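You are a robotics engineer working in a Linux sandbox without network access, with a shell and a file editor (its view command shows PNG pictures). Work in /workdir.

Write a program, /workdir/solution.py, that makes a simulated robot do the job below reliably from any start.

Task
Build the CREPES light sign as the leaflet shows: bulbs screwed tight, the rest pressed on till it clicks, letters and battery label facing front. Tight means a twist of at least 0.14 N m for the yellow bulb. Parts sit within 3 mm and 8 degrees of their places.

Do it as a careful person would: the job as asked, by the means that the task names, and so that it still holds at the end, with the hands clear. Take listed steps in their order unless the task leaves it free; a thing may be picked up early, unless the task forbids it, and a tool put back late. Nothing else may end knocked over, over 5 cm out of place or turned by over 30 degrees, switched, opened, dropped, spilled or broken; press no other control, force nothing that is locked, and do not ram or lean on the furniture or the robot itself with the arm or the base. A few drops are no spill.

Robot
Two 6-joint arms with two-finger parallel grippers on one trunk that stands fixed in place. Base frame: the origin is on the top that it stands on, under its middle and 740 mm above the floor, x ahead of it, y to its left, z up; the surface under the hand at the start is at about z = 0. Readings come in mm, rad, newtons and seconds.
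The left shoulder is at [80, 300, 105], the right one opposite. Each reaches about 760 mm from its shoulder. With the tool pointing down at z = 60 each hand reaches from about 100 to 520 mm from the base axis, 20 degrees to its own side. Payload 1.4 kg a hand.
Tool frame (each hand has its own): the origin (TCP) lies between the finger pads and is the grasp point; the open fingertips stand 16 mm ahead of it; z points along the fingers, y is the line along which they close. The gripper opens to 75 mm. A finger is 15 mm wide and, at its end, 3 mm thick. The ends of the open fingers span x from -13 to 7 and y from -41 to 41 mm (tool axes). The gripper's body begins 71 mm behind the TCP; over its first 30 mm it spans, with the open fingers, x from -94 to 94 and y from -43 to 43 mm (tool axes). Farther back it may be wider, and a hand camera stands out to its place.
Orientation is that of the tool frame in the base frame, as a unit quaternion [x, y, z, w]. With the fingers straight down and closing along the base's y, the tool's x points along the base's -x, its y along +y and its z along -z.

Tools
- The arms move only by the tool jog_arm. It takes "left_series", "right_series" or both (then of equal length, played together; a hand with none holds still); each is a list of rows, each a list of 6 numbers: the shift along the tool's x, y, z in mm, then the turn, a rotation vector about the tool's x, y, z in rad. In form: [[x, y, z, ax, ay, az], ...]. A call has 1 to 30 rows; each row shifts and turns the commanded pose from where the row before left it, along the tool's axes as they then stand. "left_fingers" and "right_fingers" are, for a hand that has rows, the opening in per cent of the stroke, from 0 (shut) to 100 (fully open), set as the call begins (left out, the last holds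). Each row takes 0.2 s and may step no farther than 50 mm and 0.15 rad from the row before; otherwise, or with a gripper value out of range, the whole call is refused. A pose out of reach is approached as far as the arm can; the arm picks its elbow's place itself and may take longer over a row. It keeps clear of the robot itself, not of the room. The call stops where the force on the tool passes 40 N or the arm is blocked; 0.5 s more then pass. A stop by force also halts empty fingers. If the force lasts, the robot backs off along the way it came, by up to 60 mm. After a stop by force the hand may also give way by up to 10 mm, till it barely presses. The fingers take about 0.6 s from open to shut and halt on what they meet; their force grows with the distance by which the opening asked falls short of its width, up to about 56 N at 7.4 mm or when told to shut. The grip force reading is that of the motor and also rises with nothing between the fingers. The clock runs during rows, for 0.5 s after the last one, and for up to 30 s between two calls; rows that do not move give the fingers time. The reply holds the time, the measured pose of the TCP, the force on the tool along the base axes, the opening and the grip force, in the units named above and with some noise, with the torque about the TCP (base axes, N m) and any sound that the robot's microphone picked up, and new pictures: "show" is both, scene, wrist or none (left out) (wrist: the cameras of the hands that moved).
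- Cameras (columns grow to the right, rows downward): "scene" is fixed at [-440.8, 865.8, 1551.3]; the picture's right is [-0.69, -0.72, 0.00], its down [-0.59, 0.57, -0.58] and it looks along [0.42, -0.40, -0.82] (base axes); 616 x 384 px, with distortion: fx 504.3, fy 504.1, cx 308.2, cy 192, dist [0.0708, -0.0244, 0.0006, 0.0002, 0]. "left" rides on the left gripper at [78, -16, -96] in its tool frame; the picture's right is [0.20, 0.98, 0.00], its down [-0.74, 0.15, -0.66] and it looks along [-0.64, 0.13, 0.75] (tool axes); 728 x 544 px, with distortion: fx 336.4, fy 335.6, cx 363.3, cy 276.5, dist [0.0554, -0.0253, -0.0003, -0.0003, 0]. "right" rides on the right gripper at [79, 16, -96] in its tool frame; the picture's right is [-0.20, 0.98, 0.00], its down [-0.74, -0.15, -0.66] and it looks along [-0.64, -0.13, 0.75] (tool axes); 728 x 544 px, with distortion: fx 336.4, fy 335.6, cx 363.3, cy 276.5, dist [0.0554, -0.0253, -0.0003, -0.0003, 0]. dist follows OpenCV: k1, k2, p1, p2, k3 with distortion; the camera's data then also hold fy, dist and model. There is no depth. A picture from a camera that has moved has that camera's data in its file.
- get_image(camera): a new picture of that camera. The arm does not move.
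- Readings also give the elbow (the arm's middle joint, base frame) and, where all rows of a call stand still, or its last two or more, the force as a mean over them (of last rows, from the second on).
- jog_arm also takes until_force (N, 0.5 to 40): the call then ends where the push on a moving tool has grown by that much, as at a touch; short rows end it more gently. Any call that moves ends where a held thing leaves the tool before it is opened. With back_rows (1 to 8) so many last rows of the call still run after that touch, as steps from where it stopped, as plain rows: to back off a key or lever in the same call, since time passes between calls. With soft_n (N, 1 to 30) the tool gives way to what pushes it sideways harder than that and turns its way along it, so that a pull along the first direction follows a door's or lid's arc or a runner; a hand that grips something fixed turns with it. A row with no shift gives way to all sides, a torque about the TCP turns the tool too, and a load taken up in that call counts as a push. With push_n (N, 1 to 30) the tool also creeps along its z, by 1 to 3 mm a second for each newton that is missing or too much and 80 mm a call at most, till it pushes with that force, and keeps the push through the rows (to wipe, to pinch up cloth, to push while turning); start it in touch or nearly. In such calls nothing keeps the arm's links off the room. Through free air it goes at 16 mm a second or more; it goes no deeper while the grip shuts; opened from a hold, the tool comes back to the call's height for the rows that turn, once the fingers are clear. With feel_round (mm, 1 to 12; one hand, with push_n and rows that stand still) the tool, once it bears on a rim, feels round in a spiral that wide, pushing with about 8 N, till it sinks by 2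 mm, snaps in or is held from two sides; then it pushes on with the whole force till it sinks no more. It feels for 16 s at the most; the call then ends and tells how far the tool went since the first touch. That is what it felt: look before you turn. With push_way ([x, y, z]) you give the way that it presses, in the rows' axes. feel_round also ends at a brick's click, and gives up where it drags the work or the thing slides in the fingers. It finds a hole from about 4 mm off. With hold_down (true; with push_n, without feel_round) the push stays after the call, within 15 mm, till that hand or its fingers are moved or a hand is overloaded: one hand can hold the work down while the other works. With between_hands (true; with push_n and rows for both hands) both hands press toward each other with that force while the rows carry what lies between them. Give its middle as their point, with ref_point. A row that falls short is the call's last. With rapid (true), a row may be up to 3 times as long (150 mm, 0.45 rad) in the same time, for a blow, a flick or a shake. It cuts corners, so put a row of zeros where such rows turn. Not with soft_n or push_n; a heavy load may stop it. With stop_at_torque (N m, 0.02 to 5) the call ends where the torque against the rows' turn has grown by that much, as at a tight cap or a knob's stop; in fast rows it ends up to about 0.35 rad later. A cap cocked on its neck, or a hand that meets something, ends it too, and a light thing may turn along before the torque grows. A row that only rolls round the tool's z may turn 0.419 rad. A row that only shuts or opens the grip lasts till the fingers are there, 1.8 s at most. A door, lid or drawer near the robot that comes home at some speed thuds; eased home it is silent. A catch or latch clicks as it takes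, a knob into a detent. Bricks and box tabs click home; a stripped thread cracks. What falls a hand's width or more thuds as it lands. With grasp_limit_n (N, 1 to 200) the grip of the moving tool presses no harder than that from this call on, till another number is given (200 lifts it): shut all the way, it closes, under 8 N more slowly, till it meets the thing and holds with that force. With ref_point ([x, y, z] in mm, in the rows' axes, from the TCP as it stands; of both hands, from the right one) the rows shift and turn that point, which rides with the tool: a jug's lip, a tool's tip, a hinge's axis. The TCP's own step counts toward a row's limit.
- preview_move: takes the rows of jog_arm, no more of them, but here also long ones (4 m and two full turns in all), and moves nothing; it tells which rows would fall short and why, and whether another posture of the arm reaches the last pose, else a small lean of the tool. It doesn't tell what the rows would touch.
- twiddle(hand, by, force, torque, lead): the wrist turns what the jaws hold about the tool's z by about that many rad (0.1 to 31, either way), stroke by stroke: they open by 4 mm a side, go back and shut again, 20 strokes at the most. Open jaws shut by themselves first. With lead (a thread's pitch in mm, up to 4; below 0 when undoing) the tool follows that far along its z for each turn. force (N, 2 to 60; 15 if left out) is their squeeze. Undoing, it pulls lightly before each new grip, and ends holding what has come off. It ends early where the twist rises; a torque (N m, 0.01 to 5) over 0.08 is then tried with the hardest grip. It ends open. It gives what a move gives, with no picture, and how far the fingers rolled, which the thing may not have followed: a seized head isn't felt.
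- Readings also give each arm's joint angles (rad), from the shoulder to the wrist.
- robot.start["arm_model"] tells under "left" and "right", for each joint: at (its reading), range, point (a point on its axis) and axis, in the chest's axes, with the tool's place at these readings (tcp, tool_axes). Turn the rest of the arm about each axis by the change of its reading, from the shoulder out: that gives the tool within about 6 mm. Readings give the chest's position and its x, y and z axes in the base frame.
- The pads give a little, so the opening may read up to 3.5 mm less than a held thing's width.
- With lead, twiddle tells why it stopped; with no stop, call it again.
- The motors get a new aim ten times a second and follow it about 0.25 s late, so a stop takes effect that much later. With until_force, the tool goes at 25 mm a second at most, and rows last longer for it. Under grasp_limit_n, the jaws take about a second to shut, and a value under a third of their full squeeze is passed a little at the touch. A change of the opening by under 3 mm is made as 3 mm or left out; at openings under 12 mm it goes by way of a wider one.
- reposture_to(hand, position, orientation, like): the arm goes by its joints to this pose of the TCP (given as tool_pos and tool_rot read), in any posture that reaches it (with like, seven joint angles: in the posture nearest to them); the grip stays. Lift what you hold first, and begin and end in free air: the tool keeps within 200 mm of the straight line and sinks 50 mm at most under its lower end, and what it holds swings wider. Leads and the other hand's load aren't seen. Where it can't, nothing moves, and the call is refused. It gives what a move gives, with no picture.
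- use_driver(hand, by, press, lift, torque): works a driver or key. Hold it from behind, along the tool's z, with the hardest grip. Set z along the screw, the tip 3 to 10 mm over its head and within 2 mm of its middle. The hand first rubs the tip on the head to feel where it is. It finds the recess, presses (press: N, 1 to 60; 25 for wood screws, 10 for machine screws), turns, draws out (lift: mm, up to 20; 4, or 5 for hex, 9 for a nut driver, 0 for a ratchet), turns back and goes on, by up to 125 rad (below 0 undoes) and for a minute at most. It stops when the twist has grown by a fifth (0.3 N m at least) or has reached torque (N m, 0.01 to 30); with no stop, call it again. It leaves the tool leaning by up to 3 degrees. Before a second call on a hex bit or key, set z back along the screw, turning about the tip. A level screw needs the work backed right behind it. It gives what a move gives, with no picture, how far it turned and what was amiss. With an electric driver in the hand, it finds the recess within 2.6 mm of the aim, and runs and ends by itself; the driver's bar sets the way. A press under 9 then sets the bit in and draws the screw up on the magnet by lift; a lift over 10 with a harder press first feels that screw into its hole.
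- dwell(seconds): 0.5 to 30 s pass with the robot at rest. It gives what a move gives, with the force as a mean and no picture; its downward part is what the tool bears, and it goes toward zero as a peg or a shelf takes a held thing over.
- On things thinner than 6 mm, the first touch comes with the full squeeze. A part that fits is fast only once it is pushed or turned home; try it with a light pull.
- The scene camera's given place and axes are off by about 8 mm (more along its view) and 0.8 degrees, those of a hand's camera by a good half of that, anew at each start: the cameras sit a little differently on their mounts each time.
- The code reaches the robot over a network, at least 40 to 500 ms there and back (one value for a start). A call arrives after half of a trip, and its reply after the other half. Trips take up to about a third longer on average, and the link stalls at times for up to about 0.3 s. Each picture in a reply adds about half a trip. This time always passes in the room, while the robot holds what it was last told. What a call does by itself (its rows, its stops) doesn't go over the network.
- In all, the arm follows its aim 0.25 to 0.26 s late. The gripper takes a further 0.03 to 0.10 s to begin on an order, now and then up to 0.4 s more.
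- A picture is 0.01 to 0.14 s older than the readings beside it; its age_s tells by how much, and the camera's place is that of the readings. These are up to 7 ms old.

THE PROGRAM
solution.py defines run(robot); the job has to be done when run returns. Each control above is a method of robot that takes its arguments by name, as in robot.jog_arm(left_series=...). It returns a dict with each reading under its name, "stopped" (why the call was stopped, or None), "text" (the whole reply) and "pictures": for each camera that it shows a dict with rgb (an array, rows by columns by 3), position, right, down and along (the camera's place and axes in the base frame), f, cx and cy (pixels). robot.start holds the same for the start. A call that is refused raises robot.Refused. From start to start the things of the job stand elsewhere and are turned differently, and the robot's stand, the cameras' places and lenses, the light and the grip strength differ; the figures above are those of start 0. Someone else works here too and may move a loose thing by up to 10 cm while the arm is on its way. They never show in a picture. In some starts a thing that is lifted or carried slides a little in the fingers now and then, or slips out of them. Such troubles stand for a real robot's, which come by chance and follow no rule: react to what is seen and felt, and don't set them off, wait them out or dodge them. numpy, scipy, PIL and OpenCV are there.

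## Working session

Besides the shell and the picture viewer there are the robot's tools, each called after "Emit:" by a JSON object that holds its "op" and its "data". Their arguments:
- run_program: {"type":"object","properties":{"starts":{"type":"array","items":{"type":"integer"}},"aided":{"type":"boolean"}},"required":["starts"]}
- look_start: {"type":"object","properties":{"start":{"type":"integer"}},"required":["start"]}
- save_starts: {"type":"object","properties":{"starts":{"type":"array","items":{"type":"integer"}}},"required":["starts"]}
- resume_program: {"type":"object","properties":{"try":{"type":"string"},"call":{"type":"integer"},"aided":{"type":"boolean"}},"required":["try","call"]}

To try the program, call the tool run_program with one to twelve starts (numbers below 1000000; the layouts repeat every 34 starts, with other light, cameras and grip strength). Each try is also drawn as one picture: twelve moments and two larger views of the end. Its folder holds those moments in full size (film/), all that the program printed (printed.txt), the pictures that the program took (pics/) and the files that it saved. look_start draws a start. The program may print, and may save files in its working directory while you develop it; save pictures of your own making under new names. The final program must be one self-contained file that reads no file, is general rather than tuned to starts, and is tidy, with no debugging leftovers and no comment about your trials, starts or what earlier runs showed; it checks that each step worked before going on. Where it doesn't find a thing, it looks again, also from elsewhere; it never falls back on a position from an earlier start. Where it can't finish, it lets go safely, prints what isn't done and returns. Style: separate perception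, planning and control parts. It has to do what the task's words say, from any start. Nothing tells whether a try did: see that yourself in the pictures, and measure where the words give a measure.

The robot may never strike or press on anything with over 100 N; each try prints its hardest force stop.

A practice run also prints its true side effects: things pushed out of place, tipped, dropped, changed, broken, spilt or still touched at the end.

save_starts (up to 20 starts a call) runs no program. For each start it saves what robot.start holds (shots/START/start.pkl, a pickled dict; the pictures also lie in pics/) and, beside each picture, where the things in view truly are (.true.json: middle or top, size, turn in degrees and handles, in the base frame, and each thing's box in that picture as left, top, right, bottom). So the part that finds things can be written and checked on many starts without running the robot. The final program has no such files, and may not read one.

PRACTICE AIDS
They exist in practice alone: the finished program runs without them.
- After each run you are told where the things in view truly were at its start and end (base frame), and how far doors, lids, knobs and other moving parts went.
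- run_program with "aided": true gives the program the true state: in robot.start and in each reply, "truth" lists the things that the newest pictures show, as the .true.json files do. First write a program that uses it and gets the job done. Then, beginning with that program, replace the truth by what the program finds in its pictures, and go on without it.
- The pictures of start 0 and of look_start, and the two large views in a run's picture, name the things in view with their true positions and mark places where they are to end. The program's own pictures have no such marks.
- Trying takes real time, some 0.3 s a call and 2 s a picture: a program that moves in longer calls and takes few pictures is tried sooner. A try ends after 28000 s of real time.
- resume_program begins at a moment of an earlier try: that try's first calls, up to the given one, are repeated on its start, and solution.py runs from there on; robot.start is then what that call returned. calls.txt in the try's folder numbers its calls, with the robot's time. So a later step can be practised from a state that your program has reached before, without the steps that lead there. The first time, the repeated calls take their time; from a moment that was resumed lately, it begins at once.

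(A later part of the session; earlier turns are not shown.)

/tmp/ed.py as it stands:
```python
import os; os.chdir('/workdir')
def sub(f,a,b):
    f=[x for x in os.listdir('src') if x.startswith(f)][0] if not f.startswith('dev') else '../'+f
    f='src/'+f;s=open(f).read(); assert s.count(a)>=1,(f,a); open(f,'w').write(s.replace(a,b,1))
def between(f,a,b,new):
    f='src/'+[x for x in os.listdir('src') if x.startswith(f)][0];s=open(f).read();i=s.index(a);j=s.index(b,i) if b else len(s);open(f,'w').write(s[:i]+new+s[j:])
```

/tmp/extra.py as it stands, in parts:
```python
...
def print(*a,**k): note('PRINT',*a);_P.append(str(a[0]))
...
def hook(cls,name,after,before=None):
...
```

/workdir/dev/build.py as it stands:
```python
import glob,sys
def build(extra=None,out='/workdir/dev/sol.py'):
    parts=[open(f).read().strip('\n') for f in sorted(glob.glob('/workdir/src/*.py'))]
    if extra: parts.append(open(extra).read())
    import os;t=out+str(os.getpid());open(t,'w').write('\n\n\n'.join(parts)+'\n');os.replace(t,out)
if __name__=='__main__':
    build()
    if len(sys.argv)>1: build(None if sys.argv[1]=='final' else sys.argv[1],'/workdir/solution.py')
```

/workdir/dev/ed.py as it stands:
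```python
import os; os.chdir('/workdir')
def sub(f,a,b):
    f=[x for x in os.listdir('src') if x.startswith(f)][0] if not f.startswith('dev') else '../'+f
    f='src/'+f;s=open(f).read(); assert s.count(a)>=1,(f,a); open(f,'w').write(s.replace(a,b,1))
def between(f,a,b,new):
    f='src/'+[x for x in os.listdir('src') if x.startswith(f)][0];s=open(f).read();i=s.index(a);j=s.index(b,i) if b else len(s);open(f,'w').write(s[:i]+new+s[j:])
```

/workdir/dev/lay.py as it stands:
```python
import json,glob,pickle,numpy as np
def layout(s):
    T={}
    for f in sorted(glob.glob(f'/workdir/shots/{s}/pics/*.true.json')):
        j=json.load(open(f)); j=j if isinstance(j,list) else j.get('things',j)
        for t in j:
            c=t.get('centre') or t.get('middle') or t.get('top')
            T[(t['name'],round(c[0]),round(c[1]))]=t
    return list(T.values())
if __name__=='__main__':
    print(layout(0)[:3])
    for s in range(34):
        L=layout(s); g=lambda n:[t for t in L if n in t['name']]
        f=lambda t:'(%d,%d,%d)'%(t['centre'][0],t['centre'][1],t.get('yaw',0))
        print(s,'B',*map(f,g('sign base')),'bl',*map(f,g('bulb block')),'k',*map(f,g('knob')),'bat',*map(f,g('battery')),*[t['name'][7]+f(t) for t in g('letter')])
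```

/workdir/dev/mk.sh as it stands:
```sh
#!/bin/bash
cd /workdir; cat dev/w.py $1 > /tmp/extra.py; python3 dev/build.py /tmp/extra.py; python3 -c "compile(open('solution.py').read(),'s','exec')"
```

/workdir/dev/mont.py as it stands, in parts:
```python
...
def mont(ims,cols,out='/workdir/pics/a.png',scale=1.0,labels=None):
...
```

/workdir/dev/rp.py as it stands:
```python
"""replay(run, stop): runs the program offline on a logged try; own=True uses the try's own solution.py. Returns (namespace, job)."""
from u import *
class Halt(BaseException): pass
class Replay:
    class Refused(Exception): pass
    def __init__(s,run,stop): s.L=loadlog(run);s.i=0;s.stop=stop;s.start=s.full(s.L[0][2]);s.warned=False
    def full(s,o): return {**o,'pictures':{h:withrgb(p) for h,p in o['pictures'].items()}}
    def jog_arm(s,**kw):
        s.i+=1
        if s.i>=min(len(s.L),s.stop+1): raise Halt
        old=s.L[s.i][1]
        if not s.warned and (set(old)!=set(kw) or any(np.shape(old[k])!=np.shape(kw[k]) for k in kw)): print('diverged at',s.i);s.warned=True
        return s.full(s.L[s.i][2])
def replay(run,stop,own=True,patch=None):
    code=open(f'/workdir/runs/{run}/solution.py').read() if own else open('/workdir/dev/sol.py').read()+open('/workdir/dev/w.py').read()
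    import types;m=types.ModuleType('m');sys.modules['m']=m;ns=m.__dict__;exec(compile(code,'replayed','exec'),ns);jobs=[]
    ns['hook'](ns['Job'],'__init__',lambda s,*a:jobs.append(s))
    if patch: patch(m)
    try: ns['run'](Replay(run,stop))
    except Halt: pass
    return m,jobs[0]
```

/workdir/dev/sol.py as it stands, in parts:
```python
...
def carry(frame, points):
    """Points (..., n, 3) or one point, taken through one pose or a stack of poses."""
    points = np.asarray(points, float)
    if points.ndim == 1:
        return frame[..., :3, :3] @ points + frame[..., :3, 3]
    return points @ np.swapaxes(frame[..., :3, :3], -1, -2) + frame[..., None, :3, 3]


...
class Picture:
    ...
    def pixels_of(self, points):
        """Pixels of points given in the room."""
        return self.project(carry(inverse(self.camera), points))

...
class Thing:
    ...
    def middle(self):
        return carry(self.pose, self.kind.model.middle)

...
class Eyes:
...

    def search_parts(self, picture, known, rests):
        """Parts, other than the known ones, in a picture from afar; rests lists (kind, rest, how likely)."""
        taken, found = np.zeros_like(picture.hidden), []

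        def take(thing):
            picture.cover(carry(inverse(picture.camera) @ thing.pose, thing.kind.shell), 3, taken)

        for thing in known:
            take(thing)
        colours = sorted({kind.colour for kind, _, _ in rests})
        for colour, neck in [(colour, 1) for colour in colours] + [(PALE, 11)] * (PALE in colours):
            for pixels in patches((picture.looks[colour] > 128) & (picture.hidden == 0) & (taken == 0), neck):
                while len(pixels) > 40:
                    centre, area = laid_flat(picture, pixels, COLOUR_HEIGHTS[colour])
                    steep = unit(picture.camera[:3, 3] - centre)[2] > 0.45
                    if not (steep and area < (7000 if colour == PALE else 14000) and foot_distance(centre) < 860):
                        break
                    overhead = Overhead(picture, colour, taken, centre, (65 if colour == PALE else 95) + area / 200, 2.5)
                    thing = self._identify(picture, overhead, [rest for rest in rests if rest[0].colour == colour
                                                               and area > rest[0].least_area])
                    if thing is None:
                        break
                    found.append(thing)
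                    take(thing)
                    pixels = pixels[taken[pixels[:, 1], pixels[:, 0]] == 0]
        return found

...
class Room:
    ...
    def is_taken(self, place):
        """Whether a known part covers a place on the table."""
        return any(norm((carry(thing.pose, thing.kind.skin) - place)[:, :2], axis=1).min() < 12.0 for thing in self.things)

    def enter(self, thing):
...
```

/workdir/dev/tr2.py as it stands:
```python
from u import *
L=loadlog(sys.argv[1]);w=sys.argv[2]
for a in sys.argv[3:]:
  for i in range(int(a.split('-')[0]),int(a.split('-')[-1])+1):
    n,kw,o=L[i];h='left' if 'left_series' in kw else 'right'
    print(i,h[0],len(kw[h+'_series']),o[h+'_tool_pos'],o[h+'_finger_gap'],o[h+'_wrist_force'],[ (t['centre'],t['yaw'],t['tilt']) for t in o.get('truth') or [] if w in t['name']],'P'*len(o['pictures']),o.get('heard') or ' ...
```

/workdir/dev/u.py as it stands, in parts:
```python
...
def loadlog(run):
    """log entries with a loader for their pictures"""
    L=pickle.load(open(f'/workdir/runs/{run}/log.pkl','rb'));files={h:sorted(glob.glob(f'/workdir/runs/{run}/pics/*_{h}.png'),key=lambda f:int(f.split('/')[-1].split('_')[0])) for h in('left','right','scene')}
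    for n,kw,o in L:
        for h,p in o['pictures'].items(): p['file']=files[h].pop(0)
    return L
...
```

```bash
cd /workdir/dev; python3 tr2.py 015_start19 knob 0-0 2>/dev/null| cut -c1-150; cat > t28.py <<'E'
from rp import *
P=[]
def patch(m): m.hook(m.Eyes,'search_parts',lambda s,r,b,p,k,rests:P.extend((p,t) for t in r if t.kind.name=='knob'))
N=open(f'/workdir/runs/015_start19/notes.txt').read().split('\n');i=int([l for l in N if ' things ' in l][0].split()[0])
m,job=replay('015_start19',i,own=False,patch=patch)
print([(t['name'],t['centre']) for t in loadlog('015_start19')[0][2]['truth']])
ims=[]
for p,t in P:
    print(t.middle.round(),round(t.credit,2));u,v=p.pixels_of(t.middle).astype(int);im=np.pad(np.uint8(np.dstack([p.rgb[...,::-1].clip(0,255)])),((100,100),(100,100),(0,0)));ims.append(cv2.circle(im[v:v+200,u:u+200].copy(),(100,100),30,(0,0,255)))
mont(ims,6,scale=1)
E
python3 t28.py | cut -c1-700 | tail -9
```

```text
20 89s real 24.55 cpu 25.08 0 prints, last: []
[('sign base', [194.0, 22.0, 37.0]), ('yellow bulb', [381.0, -164.0, 37.0]), ('yellow bulb', [444.0, -206.0, 37.0]), ('yellow bulb', [339.0, -227.0, 37.0]), ('yellow bulb', [402.0, -269.0, 37.0]), ('dimmer knob', [597.0, -128.0, 11.0]), ('battery pack', [439.0, 118.0, 14.0]), ('letter c block', [306.0, 470.0, 13.0]), ('letter r block', [548.0, 252.0, 13.0]), ('letter e block', [457.0, 474.0, 13.0]), ('letter p block', [134.0, 483.0, 13.0]), ('letter e block', [496.0, 586.0, 13.0]), ('letter s block', [392.0, 609.0, 13.0]), ('bulb block', [391.0, -217.0, 11.0]), ('sugar box', [757.0, -370.0, 27.0])]
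[638. -73.  12.] 0.05
[ 158. -140.   10.] 0.48
```

View /workdir/pics/a.png

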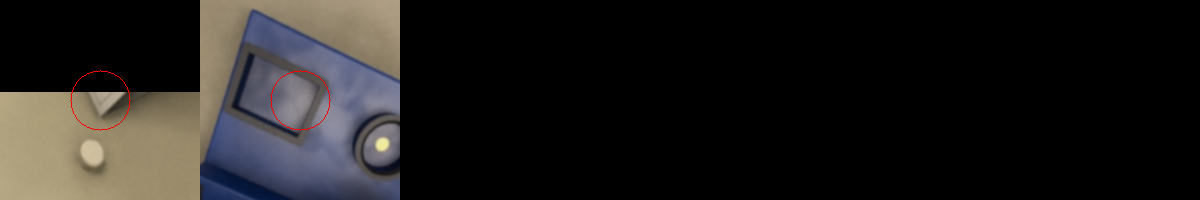

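```bash
cd /workdir; cat > /tmp/e.py <<'E'
import sys;sys.path.insert(0,'/workdir/dev')
from ed import *
sub('78','''        """Whether a known part covers a place on the table."""
        return any(norm((carry(thing.pose, thing.kind.skin) - place)[:, :2], axis=1).min() < 12.0 for thing in self.things)
''','''        """Whether the base or a known part covers a place on the table."""
        skins = [carry(self.calibration.base, self.base_skin)] + [carry(thing.pose, thing.kind.skin) for thing in self.things]
        return any(norm((skin - place)[:, :2], axis=1).min() < 12.0 for skin in skins)
''')
E
python3 /tmp/e.py; cd dev; python3 build.py; cat > t29.py <<'E'
from u import *
import glob
for d in sorted(glob.glob('/workdir/runs/01[345]_start*')):
    try: N=open(d+'/notes.txt').read().split('\n')
    except: continue
    S=[l for l in N if 'slipped out' in l]
    if not S: continue
    L=loadlog(d.split('/')[-1])
    for l in S:
        i=int(l.split()[0]);name=l.split('the ')[1].split()[0];w={'bulb':'yellow'}.get(name,name if len(name)>1 else 'letter '+name.lower())
        kw,o=L[i][1:];h='left' if 'left_series' in kw else 'right';p=np.array(o[h+'_tool_pos']);p0=L[i-1][2][h+'_tool_pos']
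        T=sorted([t for t in o['truth'] if w in t['name']],key=lambda t:np.linalg.norm((t['centre']-p)[:2]))
        print(d[-11:],i,name,'from',np.round(p0),'at',p.round(),o['stopped'][:18] if o['stopped'] else None,len(kw[h+'_series']),T and (T[0]['centre'],T[0]['tilt']))
E
python3 t29.py; ls -d ../runs/01[345]_start* | wc -l
```

```text
/013_start9 457 S from [482. 499.  74.] at [512. 514. 241.] stopped in row 8 ( 19 ([569.0, 616.0, 13.0], 94)
014_start14 410 S from [306. 165. 102.] at [248. -19. 110.] stopped in row 10  18 ([169.0, 5.0, 23.0], 93)
014_start15 269 C from [272. 319.  19.] at [390. 386. 171.] stopped in row 8 ( 20 ([317.0, 385.0, 24.0], 93)
/014_start4 281 battery from [ 529. -408.   20.] at [ 507. -381.  214.] stopped in row 9 ( 27 ([617.0, -365.0, 14.0], 90)
/014_start4 338 C from [451.  -6. 190.] at [471. 163. 100.] stopped in row 10  10 ([557.0, 122.0, 13.0], 94)
/014_start4 344 C from [523. 132.  29.] at [424. 190.  82.] stopped in row 8 ( 20 ([482.0, 138.0, 13.0], 94)
/014_start4 379 R from [333. 346.  23.] at [459. 153.  44.] stopped in row 20  20 ([440.0, 225.0, 13.0], 94)
/014_start8 271 battery from [ 318. -280.   62.] at [ 271. -277.  121.] stopped in row 16  28 ([328.0, -213.0, 14.0], 90)
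/014_start8 309 C from [ 199. -128.   22.] at [217. -71. 132.] stopped in row 7 ( 22 ([207.0, -141.0, 13.0], 94)
/014_start8 415 P from [157. -82.  97.] at [154. -83.  73.] stopped in row 4 ( 4 ([190.0, -60.0, 24.0], 93)
/014_start8 490 S from [315. 431.  20.] at [366. 437.  88.] stopped in row 6 ( 18 ([304.0, 459.0, 13.0], 94)
015_start18 330 C from [532. 383.  23.] at [553. 299. 229.] stopped in row 11  16 ([645.0, 528.0, 13.0], 94)
015_start19 247 battery from [418.  92.  16.] at [425.  70. 144.] stopped in row 8 ( 22 ([486.0, 41.0, 14.0], 90)
015_start19 279 C from [318. 447.  22.] at [313. 428.  80.] stopped in row 7 ( 16 ([317.0, 450.0, 13.0], 94)
015_start19 319 R from [490. 307.  76.] at [322.  98. 235.] stopped in row 21  27 ([420.0, 40.0, 24.0], 93)
015_start19 340 R from [468. 145.  76.] at [344.  86. 209.] stopped in row 17  26 ([413.0, -78.0, 15.0], 96)
015_start21 263 battery from [ 473. -231.   17.] at [ 448. -210.  134.] stopped in row 9 ( 22 ([559.0, -179.0, 14.0], 90)
015_start21 328 battery from [ 326. -195.   18.] at [ 332. -185.  122.] stopped in row 8 ( 30 ([360.0, -137.0, 38.0], 0)
015_start21 490 S from [452. 375.  19.] at [429. 362. 124.] stopped in row 17  29 ([545.0, 493.0, 13.0], 94)
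015_start23 377 E from [372. 290.  15.] at [377. 291.  94.] stopped in row 5 ( 27 ([399.0, 265.0, 13.0], 94)
015_start28 532 S from [537. 467.  16.] at [515. 428. 238.] stopped in row 9 ( 16 ([563.0, 448.0, 13.0], 94)
015_start28 549 S from [172. -84.  73.] at [203. -48. 152.] stopped in row 6 ( 20 ([165.0, -72.0, 43.0], 0)
30
```

```bash
cd /workdir/dev; (timeout 560 python3 dry.py 0 29 30 31 > /tmp/a1.txt 2>&1) & timeout 560 python3 dry.py 18 32 33 22 > /tmp/a2.txt 2>&1; wait; cat /tmp/a1.txt /tmp/a2.txt | cut -c1-200 | tail -30
```

```text
0 OK 1024s 353c 89p cpu106 ~P45/119 bu:r15 bu:r0 bu:r7 bu:r7 kn:rl15 ba:rr15 C:ll7 R:ll7 E:ll7 P:ll14 E:ll14 S:llr7 0
29 OK 1105s 379c 93p cpu207  bu:r15 bu:r7 bu:r7 bu:r7 kn:r24 ba:lllr0 C:ll7 R:lll21 E:ll21 P:llr21 E:llr14 S:llr14 0
30 OK 1078s 374c 92p cpu139 ~b22/59+El bu:r24 bu:r15 bu:r7 bu:r0 kn:l7 ba:rrr0 C:lll14 R:lll14 E:l21 P:lll28 E:llr14 S:lr14 0
18 OK 1008s 347c 84p cpu147  bu:r15 bu:r7 bu:r7 bu:r7 kn:r15 ba:rr0 C:lrr21 R:ll35 E:ll28 P:ll21 E:llr7 S:lr7 0
32 OK 1005s 357c 92p cpu152  bu:r0 bu:r0 bu:r0 bu:r0 kn:rr0 ba:rr15 C:ll7 R:ll7 E:lll7 P:lll14 E:lll21 S:lll28 0
33 OK 1046s 363c 93p cpu148  bu:r7 bu:r7 bu:r24 bu:r24 kn:r0 ba:rllr0 C:lll7 R:ll7 E:ll14 P:lrr14 E:llr0 S:lr7 0
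```

```bash
cd /workdir; dev/mk.sh; cp solution.py runs/sol016.py; python3 -c "import ast;ast.parse(open('solution.py').read())"; wc -l solution.py
```

```text
3178 solution.py
```

Emit:
{"op": "run_program", "data": {"starts": [34,35,36,37,39,43,47,56,63,64,65,66], "aided": true}}

```text
start 34: the program ran to its end; ended at 1275 s after 427 calls; force stops 0; side effects: none; picture: runs/016_start34/film.png
truly, at the start (base frame, mm): sign base middle [206.0, 38.0, 37.0], turned -84.0 degrees; yellow bulb middle [428.0, -90.0, 37.0], turned -88.0 degrees; yellow bulb middle [504.0, -87.0, 37.0], turned -88.0 degrees; yellow bulb middle [431.0, -166.0, 37.0], turned -88.0 degrees; yellow bulb middle [507.0, -163.0, 37.0], turned -88.0 degrees; dimmer knob middle [271.0, -280.0, 11.0], turned 136.0 degrees; battery pack middle [304.0, -379.0, 14.0], turned -81.0 degrees; letter c block middle [502.0, 217.0, 13.0], turned -159.0 degrees; letter r block middle [403.0, 273.0, 13.0], turned -168.0 degrees; letter e block middle [172.0, 409.0, 13.0], turned 118.0 degrees; letter p block middle [672.0, 334.0, 13.0], turned -146.0 degrees; letter e block middle [236.0, 532.0, 13.0], turned 40.0 degrees; letter s block middle [427.0, 468.0, 13.0], turned 88.0 degrees; bulb block middle [468.0, -126.0, 11.0], turned -88.0 degrees; sugar box middle [707.0, -420.0, 27.0], turned -95.0 degrees; leaflet middle [672.0, 29.0, 133.0], turned -88.0 degrees
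truly, at the end (base frame, mm): sign base middle [206.0, 38.0, 37.0], turned -84.0 degrees; yellow bulb middle [155.0, 142.0, 63.0], turned 97.0 degrees; yellow bulb middle [170.0, -2.0, 63.0], turned 97.0 degrees; yellow bulb middle [178.0, -73.0, 63.0], turned 98.0 degrees; dimmer knob middle [149.0, 208.0, 44.0], turned -10.0 degrees; battery pack middle [185.0, -143.0, 68.0], turned -84.0 degrees; letter c block middle [235.0, 197.0, 105.0], turned -84.0 degrees; letter r block middle [241.0, 135.0, 106.0], turned -85.0 degrees; letter e block middle [261.0, -50.0, 106.0], turned -85.0 degrees; letter p block middle [254.0, 12.0, 106.0], turned -84.0 degrees; letter s block middle [267.0, -111.0, 106.0], turned -84.0 degrees
427 1275s real 2521.09 cpu 207.81 3 prints, last: ['The sign is built.']

start 35: the program ran to its end; ended at 1456 s after 476 calls; force stops 0; side effects: none; picture: runs/016_start35/film.png
truly, at the start (base frame, mm): sign base middle [473.0, -41.0, 37.0], turned -84.0 degrees; yellow bulb middle [463.0, -310.0, 37.0], turned -86.0 degrees; yellow bulb middle [539.0, -304.0, 37.0], turned -86.0 degrees; yellow bulb middle [469.0, -386.0, 37.0], turned -86.0 degrees; yellow bulb middle [545.0, -380.0, 37.0], turned -86.0 degrees; dimmer knob middle [627.0, -308.0, 11.0], turned 133.0 degrees; battery pack middle [312.0, -462.0, 14.0], turned -2.0 degrees; letter c block middle [174.0, 379.0, 13.0], turned 117.0 degrees; letter r block middle [313.0, 222.0, 13.0], turned 44.0 degrees; letter e block middle [443.0, 463.0, 13.0], turned -141.0 degrees; letter p block middle [573.0, 266.0, 13.0], turned -5.0 degrees; letter e block middle [691.0, 345.0, 13.0], turned -27.0 degrees; letter s block middle [260.0, 21.0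, 13.0], turned -41.0 degrees; bulb block middle [504.0, -345.0, 11.0], turned -86.0 degrees; lid middle [757.0, 520.0, 154.0], turned -96.0 degrees; coffee jar middle [757.0, 520.0, 82.0], turned -96.0 degrees
truly, at the end (base frame, mm): sign base middle [472.0, -41.0, 37.0], turned -84.0 degrees; yellow bulb middle [436.0, -80.0, 63.0], turned -94.0 degrees; yellow bulb middle [429.0, -9.0, 63.0], turned -46.0 degrees; yellow bulb middle [444.0, -152.0, 63.0], turned -109.0 degrees; battery pack middle [450.0, -223.0, 68.0], turned -84.0 degrees; letter c block middle [501.0, 118.0, 105.0], turned -84.0 degrees; letter r block middle [508.0, 57.0, 106.0], turned -85.0 degrees; letter e block middle [527.0, -128.0, 106.0], turned -84.0 degrees; letter p block middle [520.0, -67.0, 106.0], turned -84.0 degrees; letter e block middle [514.0, -5.0, 106.0], turned -84.0 degrees; letter s block middle [533.0, -190.0, 106.0], turned -84.0 degrees
476 1456s real 2989.82 cpu 300.35 1 prints, last: ['The sign is built.']

start 36: the program ran to its end; ended at 1853 s after 552 calls; force stops 2, the hardest at 57 N; side effects: none; picture: runs/016_start36/film.png
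truly, at the start (base frame, mm): sign base middle [369.0, 277.0, 37.0], turned -37.0 degrees; yellow bulb middle [323.0, -211.0, 37.0], turned -130.0 degrees; yellow bulb middle [382.0, -259.0, 37.0], turned -130.0 degrees; yellow bulb middle [275.0, -269.0, 37.0], turned -130.0 degrees; yellow bulb middle [333.0, -318.0, 37.0], turned -130.0 degrees; dimmer knob middle [88.0, 65.0, 11.0], turned -123.0 degrees; battery pack middle [185.0, -23.0, 14.0], turned -63.0 degrees; letter c block middle [447.0, 444.0, 13.0], turned 102.0 degrees; letter r block middle [618.0, 340.0, 13.0], turned 92.0 degrees; letter e block middle [716.0, 263.0, 13.0], turned 62.0 degrees; letter p block middle [592.0, 102.0, 13.0], turned 120.0 degrees; letter e block middle [803.0, 356.0, 13.0], turned 146.0 degrees; letter s block middle [593.0, 546.0, 13.0], turned 96.0 degrees; bulb block middle [328.0, -264.0, 11.0], turned -130.0 degrees; sugar box middle [274.0, -514.0, 27.0], turned -140.0 degrees; leaflet middle [679.0, -30.0, 133.0], turned -135.0 degrees
truly, at the end (base frame, mm): sign base middle [368.0, 276.0, 37.0], turned -38.0 degrees; yellow bulb middle [258.0, 310.0, 63.0], turned 31.0 degrees; yellow bulb middle [315.0, 266.0, 63.0], turned 18.0 degrees; yellow bulb middle [372.0, 223.0, 63.0], turned 29.0 degrees; yellow bulb middle [429.0, 179.0, 63.0], turned -1.0 degrees; dimmer knob middle [205.0, 351.0, 44.0], turned -71.0 degrees; battery pack middle [485.0, 135.0, 68.0], turned -37.0 degrees; letter c block middle [273.0, 406.0, 105.0], turned -37.0 degrees; letter r block middle [322.0, 369.0, 106.0], turned -37.0 degrees; letter e block middle [469.0, 255.0, 106.0], turned -38.0 degrees; letter p block middle [420.0, 293.0, 106.0], turned -38.0 degrees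; letter e block middle [371.0, 331.0, 106.0], turned -37.0 degrees; letter s block middle [518.0, 217.0, 106.0], turned -38.0 degrees; sugar box middle [274.0, -514.0, 27.0], turned -140.0 degrees; bulb block middle [329.0, -264.0, 11.0], turned -129.0 degrees
552 1853s real 3697.85 cpu 466.20 11 prints, last: ['The sign is built.']

start 37: the program ran to its end; ended at 1553 s after 448 calls; force stops 0; side effects: none; picture: runs/016_start37/film.png
truly, at the start (base frame, mm): sign base middle [370.0, -95.0, 37.0], turned -139.0 degrees; yellow bulb middle [429.0, -340.0, 37.0], turned -89.0 degrees; yellow bulb middle [505.0, -339.0, 37.0], turned -89.0 degrees; yellow bulb middle [430.0, -416.0, 37.0], turned -89.0 degrees; yellow bulb middle [506.0, -415.0, 37.0], turned -89.0 degrees; dimmer knob middle [504.0, -515.0, 11.0], turned -27.0 degrees; battery pack middle [685.0, -337.0, 14.0], turned -11.0 degrees; letter c block middle [590.0, 386.0, 13.0], turned 160.0 degrees; letter r block middle [399.0, 214.0, 13.0], turned 108.0 degrees; letter e block middle [514.0, 216.0, 13.0], turned -18.0 degrees; letter p block middle [587.0, 211.0, 13.0], turned -65.0 degrees; letter e block middle [271.0, 237.0, 13.0], turned -133.0 degrees; letter s block middle [493.0, 363.0, 13.0], turned -12.0 degrees; bulb block middle [468.0, -377.0, 11.0], turned -89.0 degrees; leaflet middle [711.0, -50.0, 133.0], turned -90.0 degrees; coffee jar middle [757.0, 470.0, 82.0], turned -96.0 degrees
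truly, at the end (base frame, mm): sign base middle [370.0, -95.0, 37.0], turned -139.0 degrees; yellow bulb middle [425.0, 6.0, 63.0], turned -139.0 degrees; yellow bulb middle [316.0, -88.0, 63.0], turned 102.0 degrees; yellow bulb middle [371.0, -41.0, 63.0], turned 42.0 degrees; yellow bulb middle [262.0, -136.0, 63.0], turned 96.0 degrees; dimmer knob middle [475.0, 50.0, 44.0], turned 58.0 degrees; battery pack middle [209.0, -183.0, 68.0], turned -138.0 degrees; letter c block middle [516.0, -27.0, 105.0], turned -139.0 degrees; letter r block middle [469.0, -67.0, 106.0], turned -138.0 degrees; letter e block middle [423.0, -108.0, 106.0], turned -139.0 degrees; letter p block middle [376.0, -149.0, 106.0], turned -139.0 degrees; letter e block middle [329.0, -190.0, 106.0], turned -138.0 degrees; letter s block middle [283.0, -231.0, 106.0], turned -139.0 degrees; bulb block middle [468.0, -377.0, 11.0], turned -89.0 degrees
448 1552s real 3235.30 cpu 285.04 2 prints, last: ['The sign is built.']

start 39: the program ran to its end; ended at 1340 s after 434 calls; force stops 1, the hardest at 40 N; side effects: none; picture: runs/016_start39/film.png
truly, at the start (base frame, mm): sign base middle [387.0, -21.0, 37.0], turned -88.0 degrees; yellow bulb middle [434.0, -277.0, 37.0], turned -91.0 degrees; yellow bulb middle [510.0, -279.0, 37.0], turned -91.0 degrees; yellow bulb middle [433.0, -353.0, 37.0], turned -91.0 degrees; yellow bulb middle [509.0, -355.0, 37.0], turned -91.0 degrees; dimmer knob middle [264.0, -197.0, 11.0], turned 10.0 degrees; battery pack middle [342.0, -417.0, 14.0], turned -12.0 degrees; letter c block middle [357.0, 432.0, 13.0], turned 77.0 degrees; letter r block middle [456.0, 394.0, 13.0], turned 172.0 degrees; letter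 e block middle [489.0, 272.0, 13.0], turned -174.0 degrees; letter p block middle [670.0, 409.0, 13.0], turned 31.0 degrees; letter e block middle [215.0, 93.0, 13.0], turned -91.0 degrees; letter s block middle [402.0, 268.0, 13.0], turned 40.0 degrees; bulb block middle [471.0, -316.0, 11.0], turned -91.0 degrees; leaflet middle [658.0, -27.0, 133.0], turned -89.0 degrees; lid middle [707.0, 520.0, 154.0], turned -96.0 degrees
truly, at the end (base frame, mm): sign base middle [386.0, -21.0, 37.0], turned -88.0 degrees; yellow bulb middle [350.0, -131.0, 63.0], turned 32.0 degrees; yellow bulb middle [343.0, 85.0, 63.0], turned 1.0 degrees; dimmer knob middle [340.0, 152.0, 44.0], turned 102.0 degrees; battery pack middle [353.0, -201.0, 68.0], turned -88.0 degrees; letter c block middle [426.0, 135.0, 105.0], turned -88.0 degrees; letter e block middle [435.0, -113.0, 106.0], turned -88.0 degrees; letter s block middle [437.0, -175.0, 106.0], turned -88.0 degrees; bulb block middle [471.0, -316.0, 11.0], turned -91.0 degrees
434 1340s real 2943.20 cpu 262.93 2 prints, last: ['The sign is built.']

start 43: the program ran to its end; ended at 1229 s after 409 calls; force stops 0; side effects: none; picture: runs/016_start43/film.png
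truly, at the start (base frame, mm): sign base middle [305.0, 99.0, 37.0], turned -180.0 degrees; yellow bulb middle [394.0, -227.0, 37.0], turned -67.0 degrees; yellow bulb middle [464.0, -198.0, 37.0], turned -67.0 degrees; yellow bulb middle [423.0, -298.0, 37.0], turned -67.0 degrees; yellow bulb middle [493.0, -268.0, 37.0], turned -67.0 degrees; dimmer knob middle [476.0, -121.0, 11.0], turned -126.0 degrees; battery pack middle [229.0, -104.0, 14.0], turned 63.0 degrees; letter r block middle [577.0, 38.0, 13.0], turned -1.0 degrees; letter e block middle [203.0, 360.0, 13.0], turned 56.0 degrees; letter p block middle [495.0, 541.0, 13.0], turned 61.0 degrees; letter e block middle [344.0, 387.0, 13.0], turned 20.0 degrees; letter s block middle [445.0, 321.0, 13.0], turned -162.0 degrees; bulb block middle [443.0, -248.0, 11.0], turned -67.0 degrees; leaflet middle [720.0, 61.0, 133.0], turned -88.0 degrees; sugar box middle [757.0, -470.0, 27.0], turned -95.0 degrees
truly, at the end (base frame, mm): sign base middle [305.0, 99.0, 37.0], turned -180.0 degrees; yellow bulb middle [197.0, 138.0, 63.0], turned 146.0 degrees; battery pack middle [126.0, 138.0, 68.0], turned -179.0 degrees; letter c block middle [460.0, 55.0, 105.0], turned -180.0 degrees; letter r block middle [398.0, 55.0, 106.0], turned -179.0 degrees; letter e block middle [212.0, 53.0, 106.0], turned -179.0 degrees; letter p block middle [274.0, 54.0, 106.0], turned -179.0 degrees; letter e block middle [336.0, 54.0, 106.0], turned -179.0 degrees; letter s block middle [150.0, 52.0, 106.0], turned -180.0 degrees; bulb block middle [443.0, -248.0, 11.0], turned -67.0 degrees
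409 1229s real 2663.07 cpu 203.12 3 prints, last: ['The sign is built.']

start 47: the program ran to its end; ended at 1430 s after 417 calls; force stops 0; side effects: none; picture: runs/016_start47/film.png
truly, at the start (base frame, mm): sign base middle [412.0, 0.0, 37.0], turned -90.0 degrees; yellow bulb middle [406.0, -286.0, 37.0], turned -103.0 degrees; yellow bulb middle [480.0, -304.0, 37.0], turned -103.0 degrees; yellow bulb middle [389.0, -360.0, 37.0], turned -103.0 degrees; yellow bulb middle [463.0, -378.0, 37.0], turned -103.0 degrees; dimmer knob middle [433.0, -470.0, 11.0], turned -72.0 degrees; battery pack middle [561.0, -120.0, 14.0], turned -5.0 degrees; letter c block middle [548.0, 410.0, 13.0], turned -108.0 degrees; letter r block middle [476.0, 276.0, 13.0], turned -144.0 degrees; letter p block middle [295.0, 247.0, 13.0], turned 167.0 degrees; letter e block middle [258.0, 320.0, 13.0], turned -96.0 degrees; letter s block middle [257.0, 51.0, 13.0], turned -119.0 degrees; bulb block middle [434.0, -332.0, 11.0], turned -103.0 degrees; leaflet middle [717.0, 14.0, 133.0], turned -88.0 degrees; coffee jar middle [757.0, 520.0, 82.0], turned -96.0 degrees; sugar box middle [757.0, -520.0, 27.0], turned -95.0 degrees
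truly, at the end (base frame, mm): sign base middle [412.0, 0.0, 37.0], turned -90.0 degrees; yellow bulb middle [372.0, 36.0, 63.0], turned -44.0 degrees; yellow bulb middle [372.0, -108.0, 63.0], turned 83.0 degrees; yellow bulb middle [372.0, 108.0, 63.0], turned 46.0 degrees; yellow bulb middle [372.0, -36.0, 63.0], turned 165.0 degrees; dimmer knob middle [372.0, 175.0, 44.0], turned -88.0 degrees; battery pack middle [372.0, -180.0, 68.0], turned -90.0 degrees; letter c block middle [457.0, 155.0, 105.0], turned -90.0 degrees; letter r block middle [457.0, 93.0, 106.0], turned -90.0 degrees; letter e block middle [457.0, -93.0, 106.0], turned -90.0 degrees; letter p block middle [457.0, -31.0, 106.0], turned -90.0 degrees; letter e block middle [457.0, 31.0, 106.0], turned -89.0 degrees; letter s block middle [457.0, -155.0, 106.0], turned -90.0 degrees; bulb block middle [434.0, -332.0, 11.0], turned -103.0 degrees
417 1430s real 2943.71 cpu 249.16 1 prints, last: ['The sign is built.']

start 56: the program ran to its end; ended at 1641 s after 490 calls; force stops 0; side effects: none; picture: runs/016_start56/film.png
truly, at the start (base frame, mm): sign base middle [362.0, 50.0, 37.0], turned -90.0 degrees; yellow bulb middle [351.0, -245.0, 37.0], turned -75.0 degrees; yellow bulb middle [425.0, -225.0, 37.0], turned -75.0 degrees; yellow bulb middle [371.0, -318.0, 37.0], turned -75.0 degrees; yellow bulb middle [444.0, -299.0, 37.0], turned -75.0 degrees; dimmer knob middle [639.0, -301.0, 11.0], turned -46.0 degrees; battery pack middle [189.0, 38.0, 14.0], turned 151.0 degrees; letter c block middle [473.0, 398.0, 13.0], turned -142.0 degrees; letter r block middle [680.0, 303.0, 13.0], turned 128.0 degrees; letter e block middle [240.0, 532.0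, 13.0], turned 59.0 degrees; letter p block middle [566.0, 307.0, 13.0], turned 1.0 degrees; letter e block middle [261.0, 388.0, 13.0], turned 72.0 degrees; letter s block middle [490.0, 6.0, 13.0], turned -68.0 degrees; bulb block middle [398.0, -272.0, 11.0], turned -75.0 degrees; sugar box middle [707.0, -470.0, 27.0], turned -95.0 degrees; leaflet middle [672.0, 6.0, 133.0], turned -92.0 degrees
truly, at the end (base frame, mm): sign base middle [362.0, 50.0, 37.0], turned -90.0 degrees; yellow bulb middle [322.0, 158.0, 63.0], turned 106.0 degrees; yellow bulb middle [322.0, 14.0, 63.0], turned -179.0 degrees; yellow bulb middle [322.0, 86.0, 63.0], turned 113.0 degrees; yellow bulb middle [322.0, -58.0, 63.0], turned 165.0 degrees; dimmer knob middle [321.0, 225.0, 44.0], turned 153.0 degrees; battery pack middle [322.0, -129.0, 68.0], turned -90.0 degrees; letter c block middle [406.0, 205.0, 105.0], turned -90.0 degrees; letter r block middle [407.0, 143.0, 106.0], turned -90.0 degrees; letter e block middle [407.0, 81.0, 106.0], turned -90.0 degrees; letter p block middle [407.0, 19.0, 106.0], turned -90.0 degrees; letter e block middle [407.0, -43.0, 106.0], turned -90.0 degrees; letter s block middle [407.0, -105.0, 106.0], turned -90.0 degrees; bulb block middle [398.0, -272.0, 11.0], turned -75.0 degrees
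490 1641s real 3362.94 cpu 418.06 9 prints, last: ['The sign is built.']

start 63: the program ran to its end; ended at 1286 s after 426 calls; force stops 0; side effects: none; picture: runs/016_start63/film.png
truly, at the start (base frame, mm): sign base middle [362.0, 0.0, 37.0], turned -90.0 degrees; yellow bulb middle [464.0, -285.0, 37.0], turned -90.0 degrees; yellow bulb middle [540.0, -286.0, 37.0], turned -90.0 degrees; yellow bulb middle [464.0, -361.0, 37.0], turned -90.0 degrees; yellow bulb middle [540.0, -362.0, 37.0], turned -90.0 degrees; dimmer knob middle [301.0, -349.0, 11.0], turned -160.0 degrees; battery pack middle [167.0, 15.0, 14.0], turned -28.0 degrees; letter c block middle [507.0, 315.0, 13.0], turned -122.0 degrees; letter r block middle [511.0, 155.0, 13.0], turned 12.0 degrees; letter e block middle [417.0, 494.0, 13.0], turned 130.0 degrees; letter p block middle [169.0, 137.0, 13.0], turned 61.0 degrees; letter e block middle [354.0, 299.0, 13.0], turned -136.0 degrees; letter s block middle [243.0, 514.0, 13.0], turned 153.0 degrees; bulb block middle [502.0, -323.0, 11.0], turned -90.0 degrees; lid middle [707.0, 520.0, 154.0], turned -96.0 degrees; coffee jar middle [707.0, 520.0, 82.0], turned -96.0 degrees
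truly, at the end (base frame, mm): sign base middle [362.0, 0.0, 37.0], turned -90.0 degrees; yellow bulb middle [322.0, -36.0, 63.0], turned 121.0 degrees; yellow bulb middle [322.0, 36.0, 63.0], turned 121.0 degrees; yellow bulb middle [322.0, 108.0, 63.0], turned 16.0 degrees; dimmer knob middle [321.0, 175.0, 44.0], turned -39.0 degrees; battery pack middle [322.0, -180.0, 68.0], turned -90.0 degrees; letter c block middle [406.0, 155.0, 105.0], turned -90.0 degrees; letter r block middle [407.0, 93.0, 106.0], turned -90.0 degrees; letter p block middle [407.0, -31.0, 106.0], turned -90.0 degrees; letter e block middle [407.0, 31.0, 106.0], turned -90.0 degrees; letter s block middle [407.0, -155.0, 106.0], turned -90.0 degrees; bulb block middle [502.0, -323.0, 11.0], turned -90.0 degrees
426 1286s real 2736.90 cpu 265.58 1 prints, last: ['The sign is built.']

start 64: the program ran to its end; ended at 1422 s after 477 calls; force stops 0; side effects: none; picture: runs/016_start64/film.png
truly, at the start (base frame, mm): sign base middle [376.0, 52.0, 37.0], turned -87.0 degrees; yellow bulb middle [335.0, -278.0, 37.0], turned -85.0 degrees; yellow bulb middle [411.0, -271.0, 37.0], turned -85.0 degrees; yellow bulb middle [343.0, -354.0, 37.0], turned -85.0 degrees; yellow bulb middle [418.0, -347.0, 37.0], turned -85.0 degrees; dimmer knob middle [238.0, -190.0, 11.0], turned -9.0 degrees; battery pack middle [569.0, -250.0, 14.0], turned 34.0 degrees; letter c block middle [410.0, 328.0, 13.0], turned -83.0 degrees; letter r block middle [197.0, 59.0, 13.0], turned 65.0 degrees; letter e block middle [382.0, 474.0, 13.0], turned 54.0 degrees; letter p block middle [148.0, 487.0, 13.0], turned -39.0 degrees; letter e block middle [518.0, 285.0, 13.0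], turned -158.0 degrees; letter s block middle [214.0, 196.0, 13.0], turned -31.0 degrees; bulb block middle [377.0, -312.0, 11.0], turned -85.0 degrees; leaflet middle [661.0, 50.0, 133.0], turned -90.0 degrees; sugar box middle [707.0, -470.0, 27.0], turned -95.0 degrees
truly, at the end (base frame, mm): sign base middle [376.0, 52.0, 37.0], turned -86.0 degrees; yellow bulb middle [334.0, 85.0, 63.0], turned -83.0 degrees; yellow bulb middle [338.0, 13.0, 63.0], turned 169.0 degrees; yellow bulb middle [329.0, 157.0, 63.0], turned -53.0 degrees; yellow bulb middle [342.0, -59.0, 63.0], turned -137.0 degrees; dimmer knob middle [325.0, 224.0, 44.0], turned -37.0 degrees; battery pack middle [347.0, -130.0, 68.0], turned -86.0 degrees; letter c block middle [411.0, 209.0, 105.0], turned -86.0 degrees; letter r block middle [415.0, 147.0, 106.0], turned -87.0 degrees; letter e block middle [426.0, -38.0, 106.0], turned -87.0 degrees; letter p block middle [423.0, 23.0, 106.0], turned -86.0 degrees; letter e block middle [419.0, 85.0, 106.0], turned -87.0 degrees; letter s block middle [430.0, -100.0, 106.0], turned -87.0 degrees; bulb block middle [377.0, -312.0, 11.0], turned -85.0 degrees
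477 1422s real 2856.83 cpu 266.93 6 prints, last: ['The sign is built.']

start 65: the program ran to its end; ended at 1253 s after 426 calls; force stops 0; side effects: none; picture: runs/016_start65/film.png
truly, at the start (base frame, mm): sign base middle [298.0, -1.0, 37.0], turned 27.0 degrees; yellow bulb middle [445.0, -293.0, 37.0], turned -66.0 degrees; yellow bulb middle [515.0, -262.0, 37.0], turned -66.0 degrees; yellow bulb middle [476.0, -362.0, 37.0], turned -66.0 degrees; yellow bulb middle [545.0, -331.0, 37.0], turned -66.0 degrees; dimmer knob middle [340.0, -402.0, 11.0], turned 171.0 degrees; battery pack middle [651.0, -258.0, 14.0], turned 139.0 degrees; letter c block middle [509.0, 463.0, 13.0], turned -23.0 degrees; letter r block middle [422.0, 241.0, 13.0], turned -22.0 degrees; letter e block middle [602.0, 326.0, 13.0], turned -41.0 degrees; letter p block middle [238.0, 303.0, 13.0], turned 28.0 degrees; letter e block middle [316.0, 408.0, 13.0], turned -105.0 degrees; letter s block middle [186.0, 207.0, 13.0], turned 91.0 degrees; bulb block middle [495.0, -312.0, 11.0], turned -66.0 degrees; leaflet middle [694.0, 24.0, 133.0], turned -90.0 degrees; sugar box middle [757.0, -470.0, 27.0], turned -95.0 degrees
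truly, at the end (base frame, mm): sign base middle [298.0, -1.0, 37.0], turned 27.0 degrees; yellow bulb middle [412.0, 13.0, 63.0], turned 20.0 degrees; yellow bulb middle [284.0, -53.0, 63.0], turned -68.0 degrees; yellow bulb middle [348.0, -20.0, 63.0], turned -10.0 degrees; battery pack middle [475.0, 45.0, 68.0], turned 27.0 degrees; letter c block middle [139.0, -32.0, 105.0], turned 27.0 degrees; letter r block middle [195.0, -4.0, 106.0], turned 27.0 degrees; letter e block middle [360.0, 82.0, 106.0], turned 27.0 degrees; letter p block middle [305.0, 53.0, 106.0], turned 27.0 degrees; letter e block middle [250.0, 25.0, 106.0], turned 28.0 degrees; letter s block middle [415.0, 110.0, 106.0], turned 27.0 degrees; bulb block middle [495.0, -312.0, 11.0], turned -66.0 degrees
426 1253s real 2603.97 cpu 229.23 2 prints, last: ['The sign is built.']

start 66: the program ran to its end; ended at 1186 s after 415 calls; force stops 0; side effects: none; picture: runs/016_start66/film.png
truly, at the start (base frame, mm): sign base middle [303.0, 21.0, 37.0], turned -23.0 degrees; yellow bulb middle [314.0, -197.0, 37.0], turned -81.0 degrees; yellow bulb middle [389.0, -186.0, 37.0], turned -81.0 degrees; yellow bulb middle [325.0, -272.0, 37.0], turned -81.0 degrees; yellow bulb middle [400.0, -261.0, 37.0], turned -81.0 degrees; dimmer knob middle [170.0, -247.0, 11.0], turned 45.0 degrees; battery pack middle [505.0, -260.0, 14.0], turned -173.0 degrees; letter c block middle [456.0, 261.0, 13.0], turned -40.0 degrees; letter r block middle [318.0, 225.0, 13.0], turned 82.0 degrees; letter e block middle [343.0, 357.0, 13.0], turned 140.0 degrees; letter p block middle [530.0, 399.0, 13.0], turned -29.0 degrees; letter e block middle [285.0, 395.0, 13.0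], turned 78.0 degrees; letter s block middle [314.0, 513.0, 13.0], turned 93.0 degrees; bulb block middle [357.0, -229.0, 11.0], turned -81.0 degrees; leaflet middle [658.0, 84.0, 133.0], turned -89.0 degrees; sugar box middle [707.0, -420.0, 27.0], turned -95.0 degrees
truly, at the end (base frame, mm): sign base middle [303.0, 20.0, 37.0], turned -23.0 degrees; yellow bulb middle [320.0, -31.0, 63.0], turned 76.0 degrees; yellow bulb middle [188.0, 26.0, 63.0], turned -105.0 degrees; yellow bulb middle [386.0, -59.0, 63.0], turned -165.0 degrees; yellow bulb middle [254.0, -2.0, 63.0], turned -105.0 degrees; battery pack middle [451.0, -86.0, 68.0], turned -23.0 degrees; letter c block middle [178.0, 122.0, 105.0], turned -23.0 degrees; letter e block middle [406.0, 25.0, 106.0], turned -23.0 degrees; letter s block middle [463.0, 1.0, 106.0], turned -23.0 degrees; bulb block middle [357.0, -229.0, 11.0], turned -81.0 degrees
415 1186s real 2539.60 cpu 228.48 6 prints, last: ['The sign is built.']
```

```bash
cd /workdir; for s in 34 35 36 37 39 43 47 56 63 64 65 66; do grep -E "PRINT|passed|force on the tool" runs/016_start$s/notes.txt | grep -v "sign is built" | sed "s/^/$s: /; s/  */ /g; s/; the commanded.*//" | cut -c1-130; done
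```

```text
34: 28 143s PRINT P: the P is not where it was
34: 33 164s PRINT P: the P is not where it was
36: 229 744s PRINT battery: the battery slipped out of the fingers
36: 256 876s PRINT battery: the battery slipped out of the fingers
36: 313 1068s PRINT letter 1 (C): the C could not be lined up
36: 346 1167s PRINT letter 2 (R): the R slipped out of the fingers
36: 350 1184s REPLY stopped in row 8 (left hand): the force on the tool passed its limit at 44 N (the readings are from after the 
36: 350 1184s PRINT letter 2 (R): a move was cut short: stopped in row 8 (left hand): the force on the tool passed its limit at 44
36: 354 1193s REPLY stopped in row 4 (left hand): the force on the tool passed its limit at 57 N (the readings are from after the 
36: 356 1196s PRINT letter 2 (R): the R was not gripped
36: 362 1211s PRINT letter 2 (R): the R has slid too far to be put down there
36: 370 1237s PRINT letter 2 (R): the R does not lie as was thought
36: 388 1293s PRINT letter 2 (R): the R does not lie as was thought
36: 481 1628s PRINT letter 5 (E): the E slipped out of the fingers
37: 326 1126s PRINT letter 2 (R): the R slipped out of the fingers
39: 240 758s REPLY stopped in row 6 (right hand): the force on the tool passed its limit at 40 N (the readings are from after the 
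39: 242 760s PRINT battery: the battery was not gripped
43: 27 138s PRINT R: the R does not lie as was thought
43: 319 982s PRINT letter 3 (E): the E slipped out of the fingers
56: 308 978s PRINT letter 2 (R): the R slipped out of the fingers
56: 440 1376s PRINT letter 6 (S): no way was found to bring the S to its place
56: 441 1392s PRINT letter 6 (S): no way was found to bring the S to its place
56: 443 1416s PRINT letter 6 (S): no way was found to bring the S to its place
56: 444 1432s PRINT letter 6 (S): no way was found to bring the S to its place
56: 445 1450s PRINT letter 6 (S): no way was found to bring the S to its place
56: 447 1471s PRINT letter 6 (S): no way was found to bring the S to its place
56: 449 1492s PRINT letter 6 (S): no way was found to bring the S to its place
64: 369 1107s PRINT letter 4 (P): the P slipped out of the fingers
64: 375 1133s PRINT letter 4 (P): no way was found to bring the P to its place
64: 376 1137s PRINT letter 4 (P): no way was found to bring the P to its place
64: 377 1143s PRINT letter 4 (P): no way was found to bring the P to its place
64: 390 1185s PRINT letter 4 (P): the P slipped out of the fingers
65: 253 760s PRINT battery: the battery was not gripped
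66: 197 585s PRINT knob: the knob was not gripped
66: 201 593s PRINT knob: the knob was not gripped
66: 305 875s PRINT letter 3 (E): the E was not gripped
66: 346 1002s PRINT letter 5 (E): the E is not where it was
66: 387 1125s PRINT letter 6 (S): the S has slid too far in the fingers
```

```bash
cd /workdir; cat > dev/nt.sh <<'E'
#!/bin/bash
# nt.sh run a b [exclude-regex]
awk -v a=$2 -v b=$3 '$1>=a && $1<=b' /workdir/runs/${1/_/_start}/notes.txt | sed 's/  */ /g; s/; the commanded.*//; s/(the readings.*//' | grep -vE "${4:-things ?$}" | cut -c1-150
E
chmod +x dev/nt.sh; dev/nt.sh 016_36 344 400 "things ?$| held \[| seat " | head -42; cd dev; python3 tr2.py 016_start36 "letter r" 345-356 | cut -c1-130
```

```text
344 1158s took 45.00 [ 0.4 0. -1. 0. -0.1 0. ] F [-0.6, -0.7, -0.8]
346 1167s REPLY stopped in row 16 (right hand): the held thing left the tool
346 1167s PRINT letter 2 (R): the R slipped out of the fingers
349 1178s look 273.00 ('left', [306.0, 325.0, 347.0])
349 1178s things R(296,174)0.2*
349 1178s PLAN letter 2 (R) [297. 175. 25.] l/90>[498. 418. 25.]l l/42>[200. 40. 0.]u l/7>[320. 372. 62.]u cpu 2.5
350 1184s REPLY stopped in row 8 (left hand): the force on the tool passed its limit at 44 N 
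350 1184s PRINT letter 2 (R): a move was cut short: stopped in row 8 (left hand): the force on the tool passed its limit at 44 N 
350 1184s PLAN letter 2 (R) [297. 175. 25.] l/90>[404. 40. 25.]l l/42>[240. 0. 0.]u l/7>[320. 372. 62.]u cpu 3.6
351 1189s FORCE [-5.2, -4.6, 38.0] move
352 1190s FORCE [-0.3, -3.2, 17.6] resume
352 1190s RESUME
353 1191s FORCE [-1.7, -2.6, 17.7] shot
353 1191s sight R 0.51 49 [ 0.3 -1.7 5. 4.8 0.1 0. ]
354 1193s REPLY stopped in row 4 (left hand): the force on the tool passed its limit at 57 N 
354 1193s FORCE [-2.3, -2.7, 18.3] take
355 1194s FORCE [-3.3, -2.5, 17.7] grip
356 1196s PRINT letter 2 (R): the R was not gripped
356 1196s PLAN letter 2 (R) [296. 182. 25.] l/90>[371. -82. 25.]l l/42>[200. 40. 0.]u l/7>[320. 372. 62.]u cpu 4.1
357 1202s sight R 0.52 91 [-0.4 2. -1.1 -0.7 0.1 -0. ]
361 1207s took 19.20 [ 1.6 0. -0.5 0. 0.4 0. ] F [0.9, -0.9, 1.1]
362 1211s held SLID [-23. 2.7 31. -4.8 -33.9 -2.8] gap 19.20 64 0.09/13 0.45/62
362 1211s PRINT letter 2 (R): the R has slid too far to be put down there
368 1224s put
368 1224s PLAN letter 2 (R) [180. 80. 25.] r/60>[240. 40. 0.]u l/7>[320. 372. 62.]u cpu 4.7
370 1237s sight R 0.43 92 [ 1.5 -2. 24.3 1.5 -0.2 -0.1]
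370 1237s PRINT letter 2 (R): the R does not lie as was thought
370 1237s PLAN letter 2 (R) [155. 77. 25.] r/90>[398. -62. 25.]l l/42>[300. 0. 0.]u l/7>[320. 373. 62.]u cpu 5.9
371 1246s sight R 0.72 154 [ 3.2 0.2 14.2 -1.8 -0.5 0. ]
374 1251s took 19.50 [-0.3 0. -0.5 0. 0. 0. ] F [0.9, 0.3, -0.7]
378 1259s put
378 1259s PLAN letter 2 (R) [359. -40. 25.] l/42>[280. 0. 0.]u l/7>[320. 373. 62.]u cpu 3.0
380 1272s sight R 0.54 105 [ 1.7 0.8 -5.8 0.6 -0.9 -0.1]
383 1277s took 19.20 [ 0.9 0. -0.1 0. 0.1 0. ] F [-0.6, -0.9, 0.3]
387 1287s put
387 1287s PLAN letter 2 (R) [276. -2. 44.] l/7>[320. 373. 62.]u cpu 2.1
388 1293s sight R 0.41 92 [-24.1 -0.2 -0.8 -0.2 -0.7 -1.1]
388 1293s PRINT letter 2 (R): the R does not lie as was thought
388 1293s PLAN letter 2 (R) [259. -19. 44.] l/14>[320. 373. 62.]u cpu 1.9
389 1297s sight R 0.76 167 [-4.9 -0.7 2.2 -0.4 0.6 1.1]
392 1302s took 19.80 [ 0.4 0. -0.9 0. 0.1 0. ] F [0.9, -0.5, -0.3]
398 1318s sink [ 0.2 0.3 1.4 -0.1 0.1 0.1] [-0.3, -1.0, 1.5]
345 r 16 [261.4, 62.1, 121.4] 45.0 [0.7, 0.7, 0.7] [([231.0, 70.0, 114.0], 103.0, 77)]  
346 r 16 [249.2, 107.7, 86.0] 6.0 [0.9, -0.6, 0.4] [([295.0, 182.0, 38.0], -125.0, 70)] P 
347 r 3 [249.3, 107.9, 114.3] 0.0 [-0.5, -1.4, -1.3] [([295.0, 182.0, 38.0], -125.0, 70)]  
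348 r 19 [248.9, -440.8, 381.2] 0.0 [-1.3, 0.2, -0.7] [([295.0, 182.0, 38.0], -125.0, 70)]  
349 l 18 [321.4, 211.4, 270.0] 74.5 [0.4, 0.2, 0.9] [([295.0, 182.0, 38.0], -125.0, 70)] P 
350 l 8 [319.8, 196.1, 85.2] 33.5 [0.3, 0.1, 4.1] [([295.0, 182.0, 38.0], -128.0, 70)] P 
351 l 4 [317.4, 197.2, 78.5] 33.5 [-5.2, -4.6, 38.0] [([295.0, 182.0, 38.0], -128.0, 70)] P 
352 l 1 [319.5, 196.3, 84.3] 33.5 [-0.3, -3.2, 17.6] [([295.0, 182.0, 38.0], -128.0, 70)]  
353 l 1 [319.4, 196.3, 84.2] 33.5 [-1.7, -2.6, 17.7] [([295.0, 182.0, 38.0], -128.0, 70)] P 
354 l 7 [320.1, 197.2, 84.6] 33.5 [-2.3, -2.7, 18.3] [([295.0, 182.0, 38.0], -128.0, 70)]  
355 l 1 [320.1, 197.1, 84.6] 33.5 [-3.3, -2.5, 17.7] [([294.0, 182.0, 38.0], -128.0, 70)]  
356 l 2 [317.7, 198.8, 119.6] 33.5 [0.1, -0.5, -0.7] [([295.0, 182.0, 38.0], -125.0, 70)]  
```

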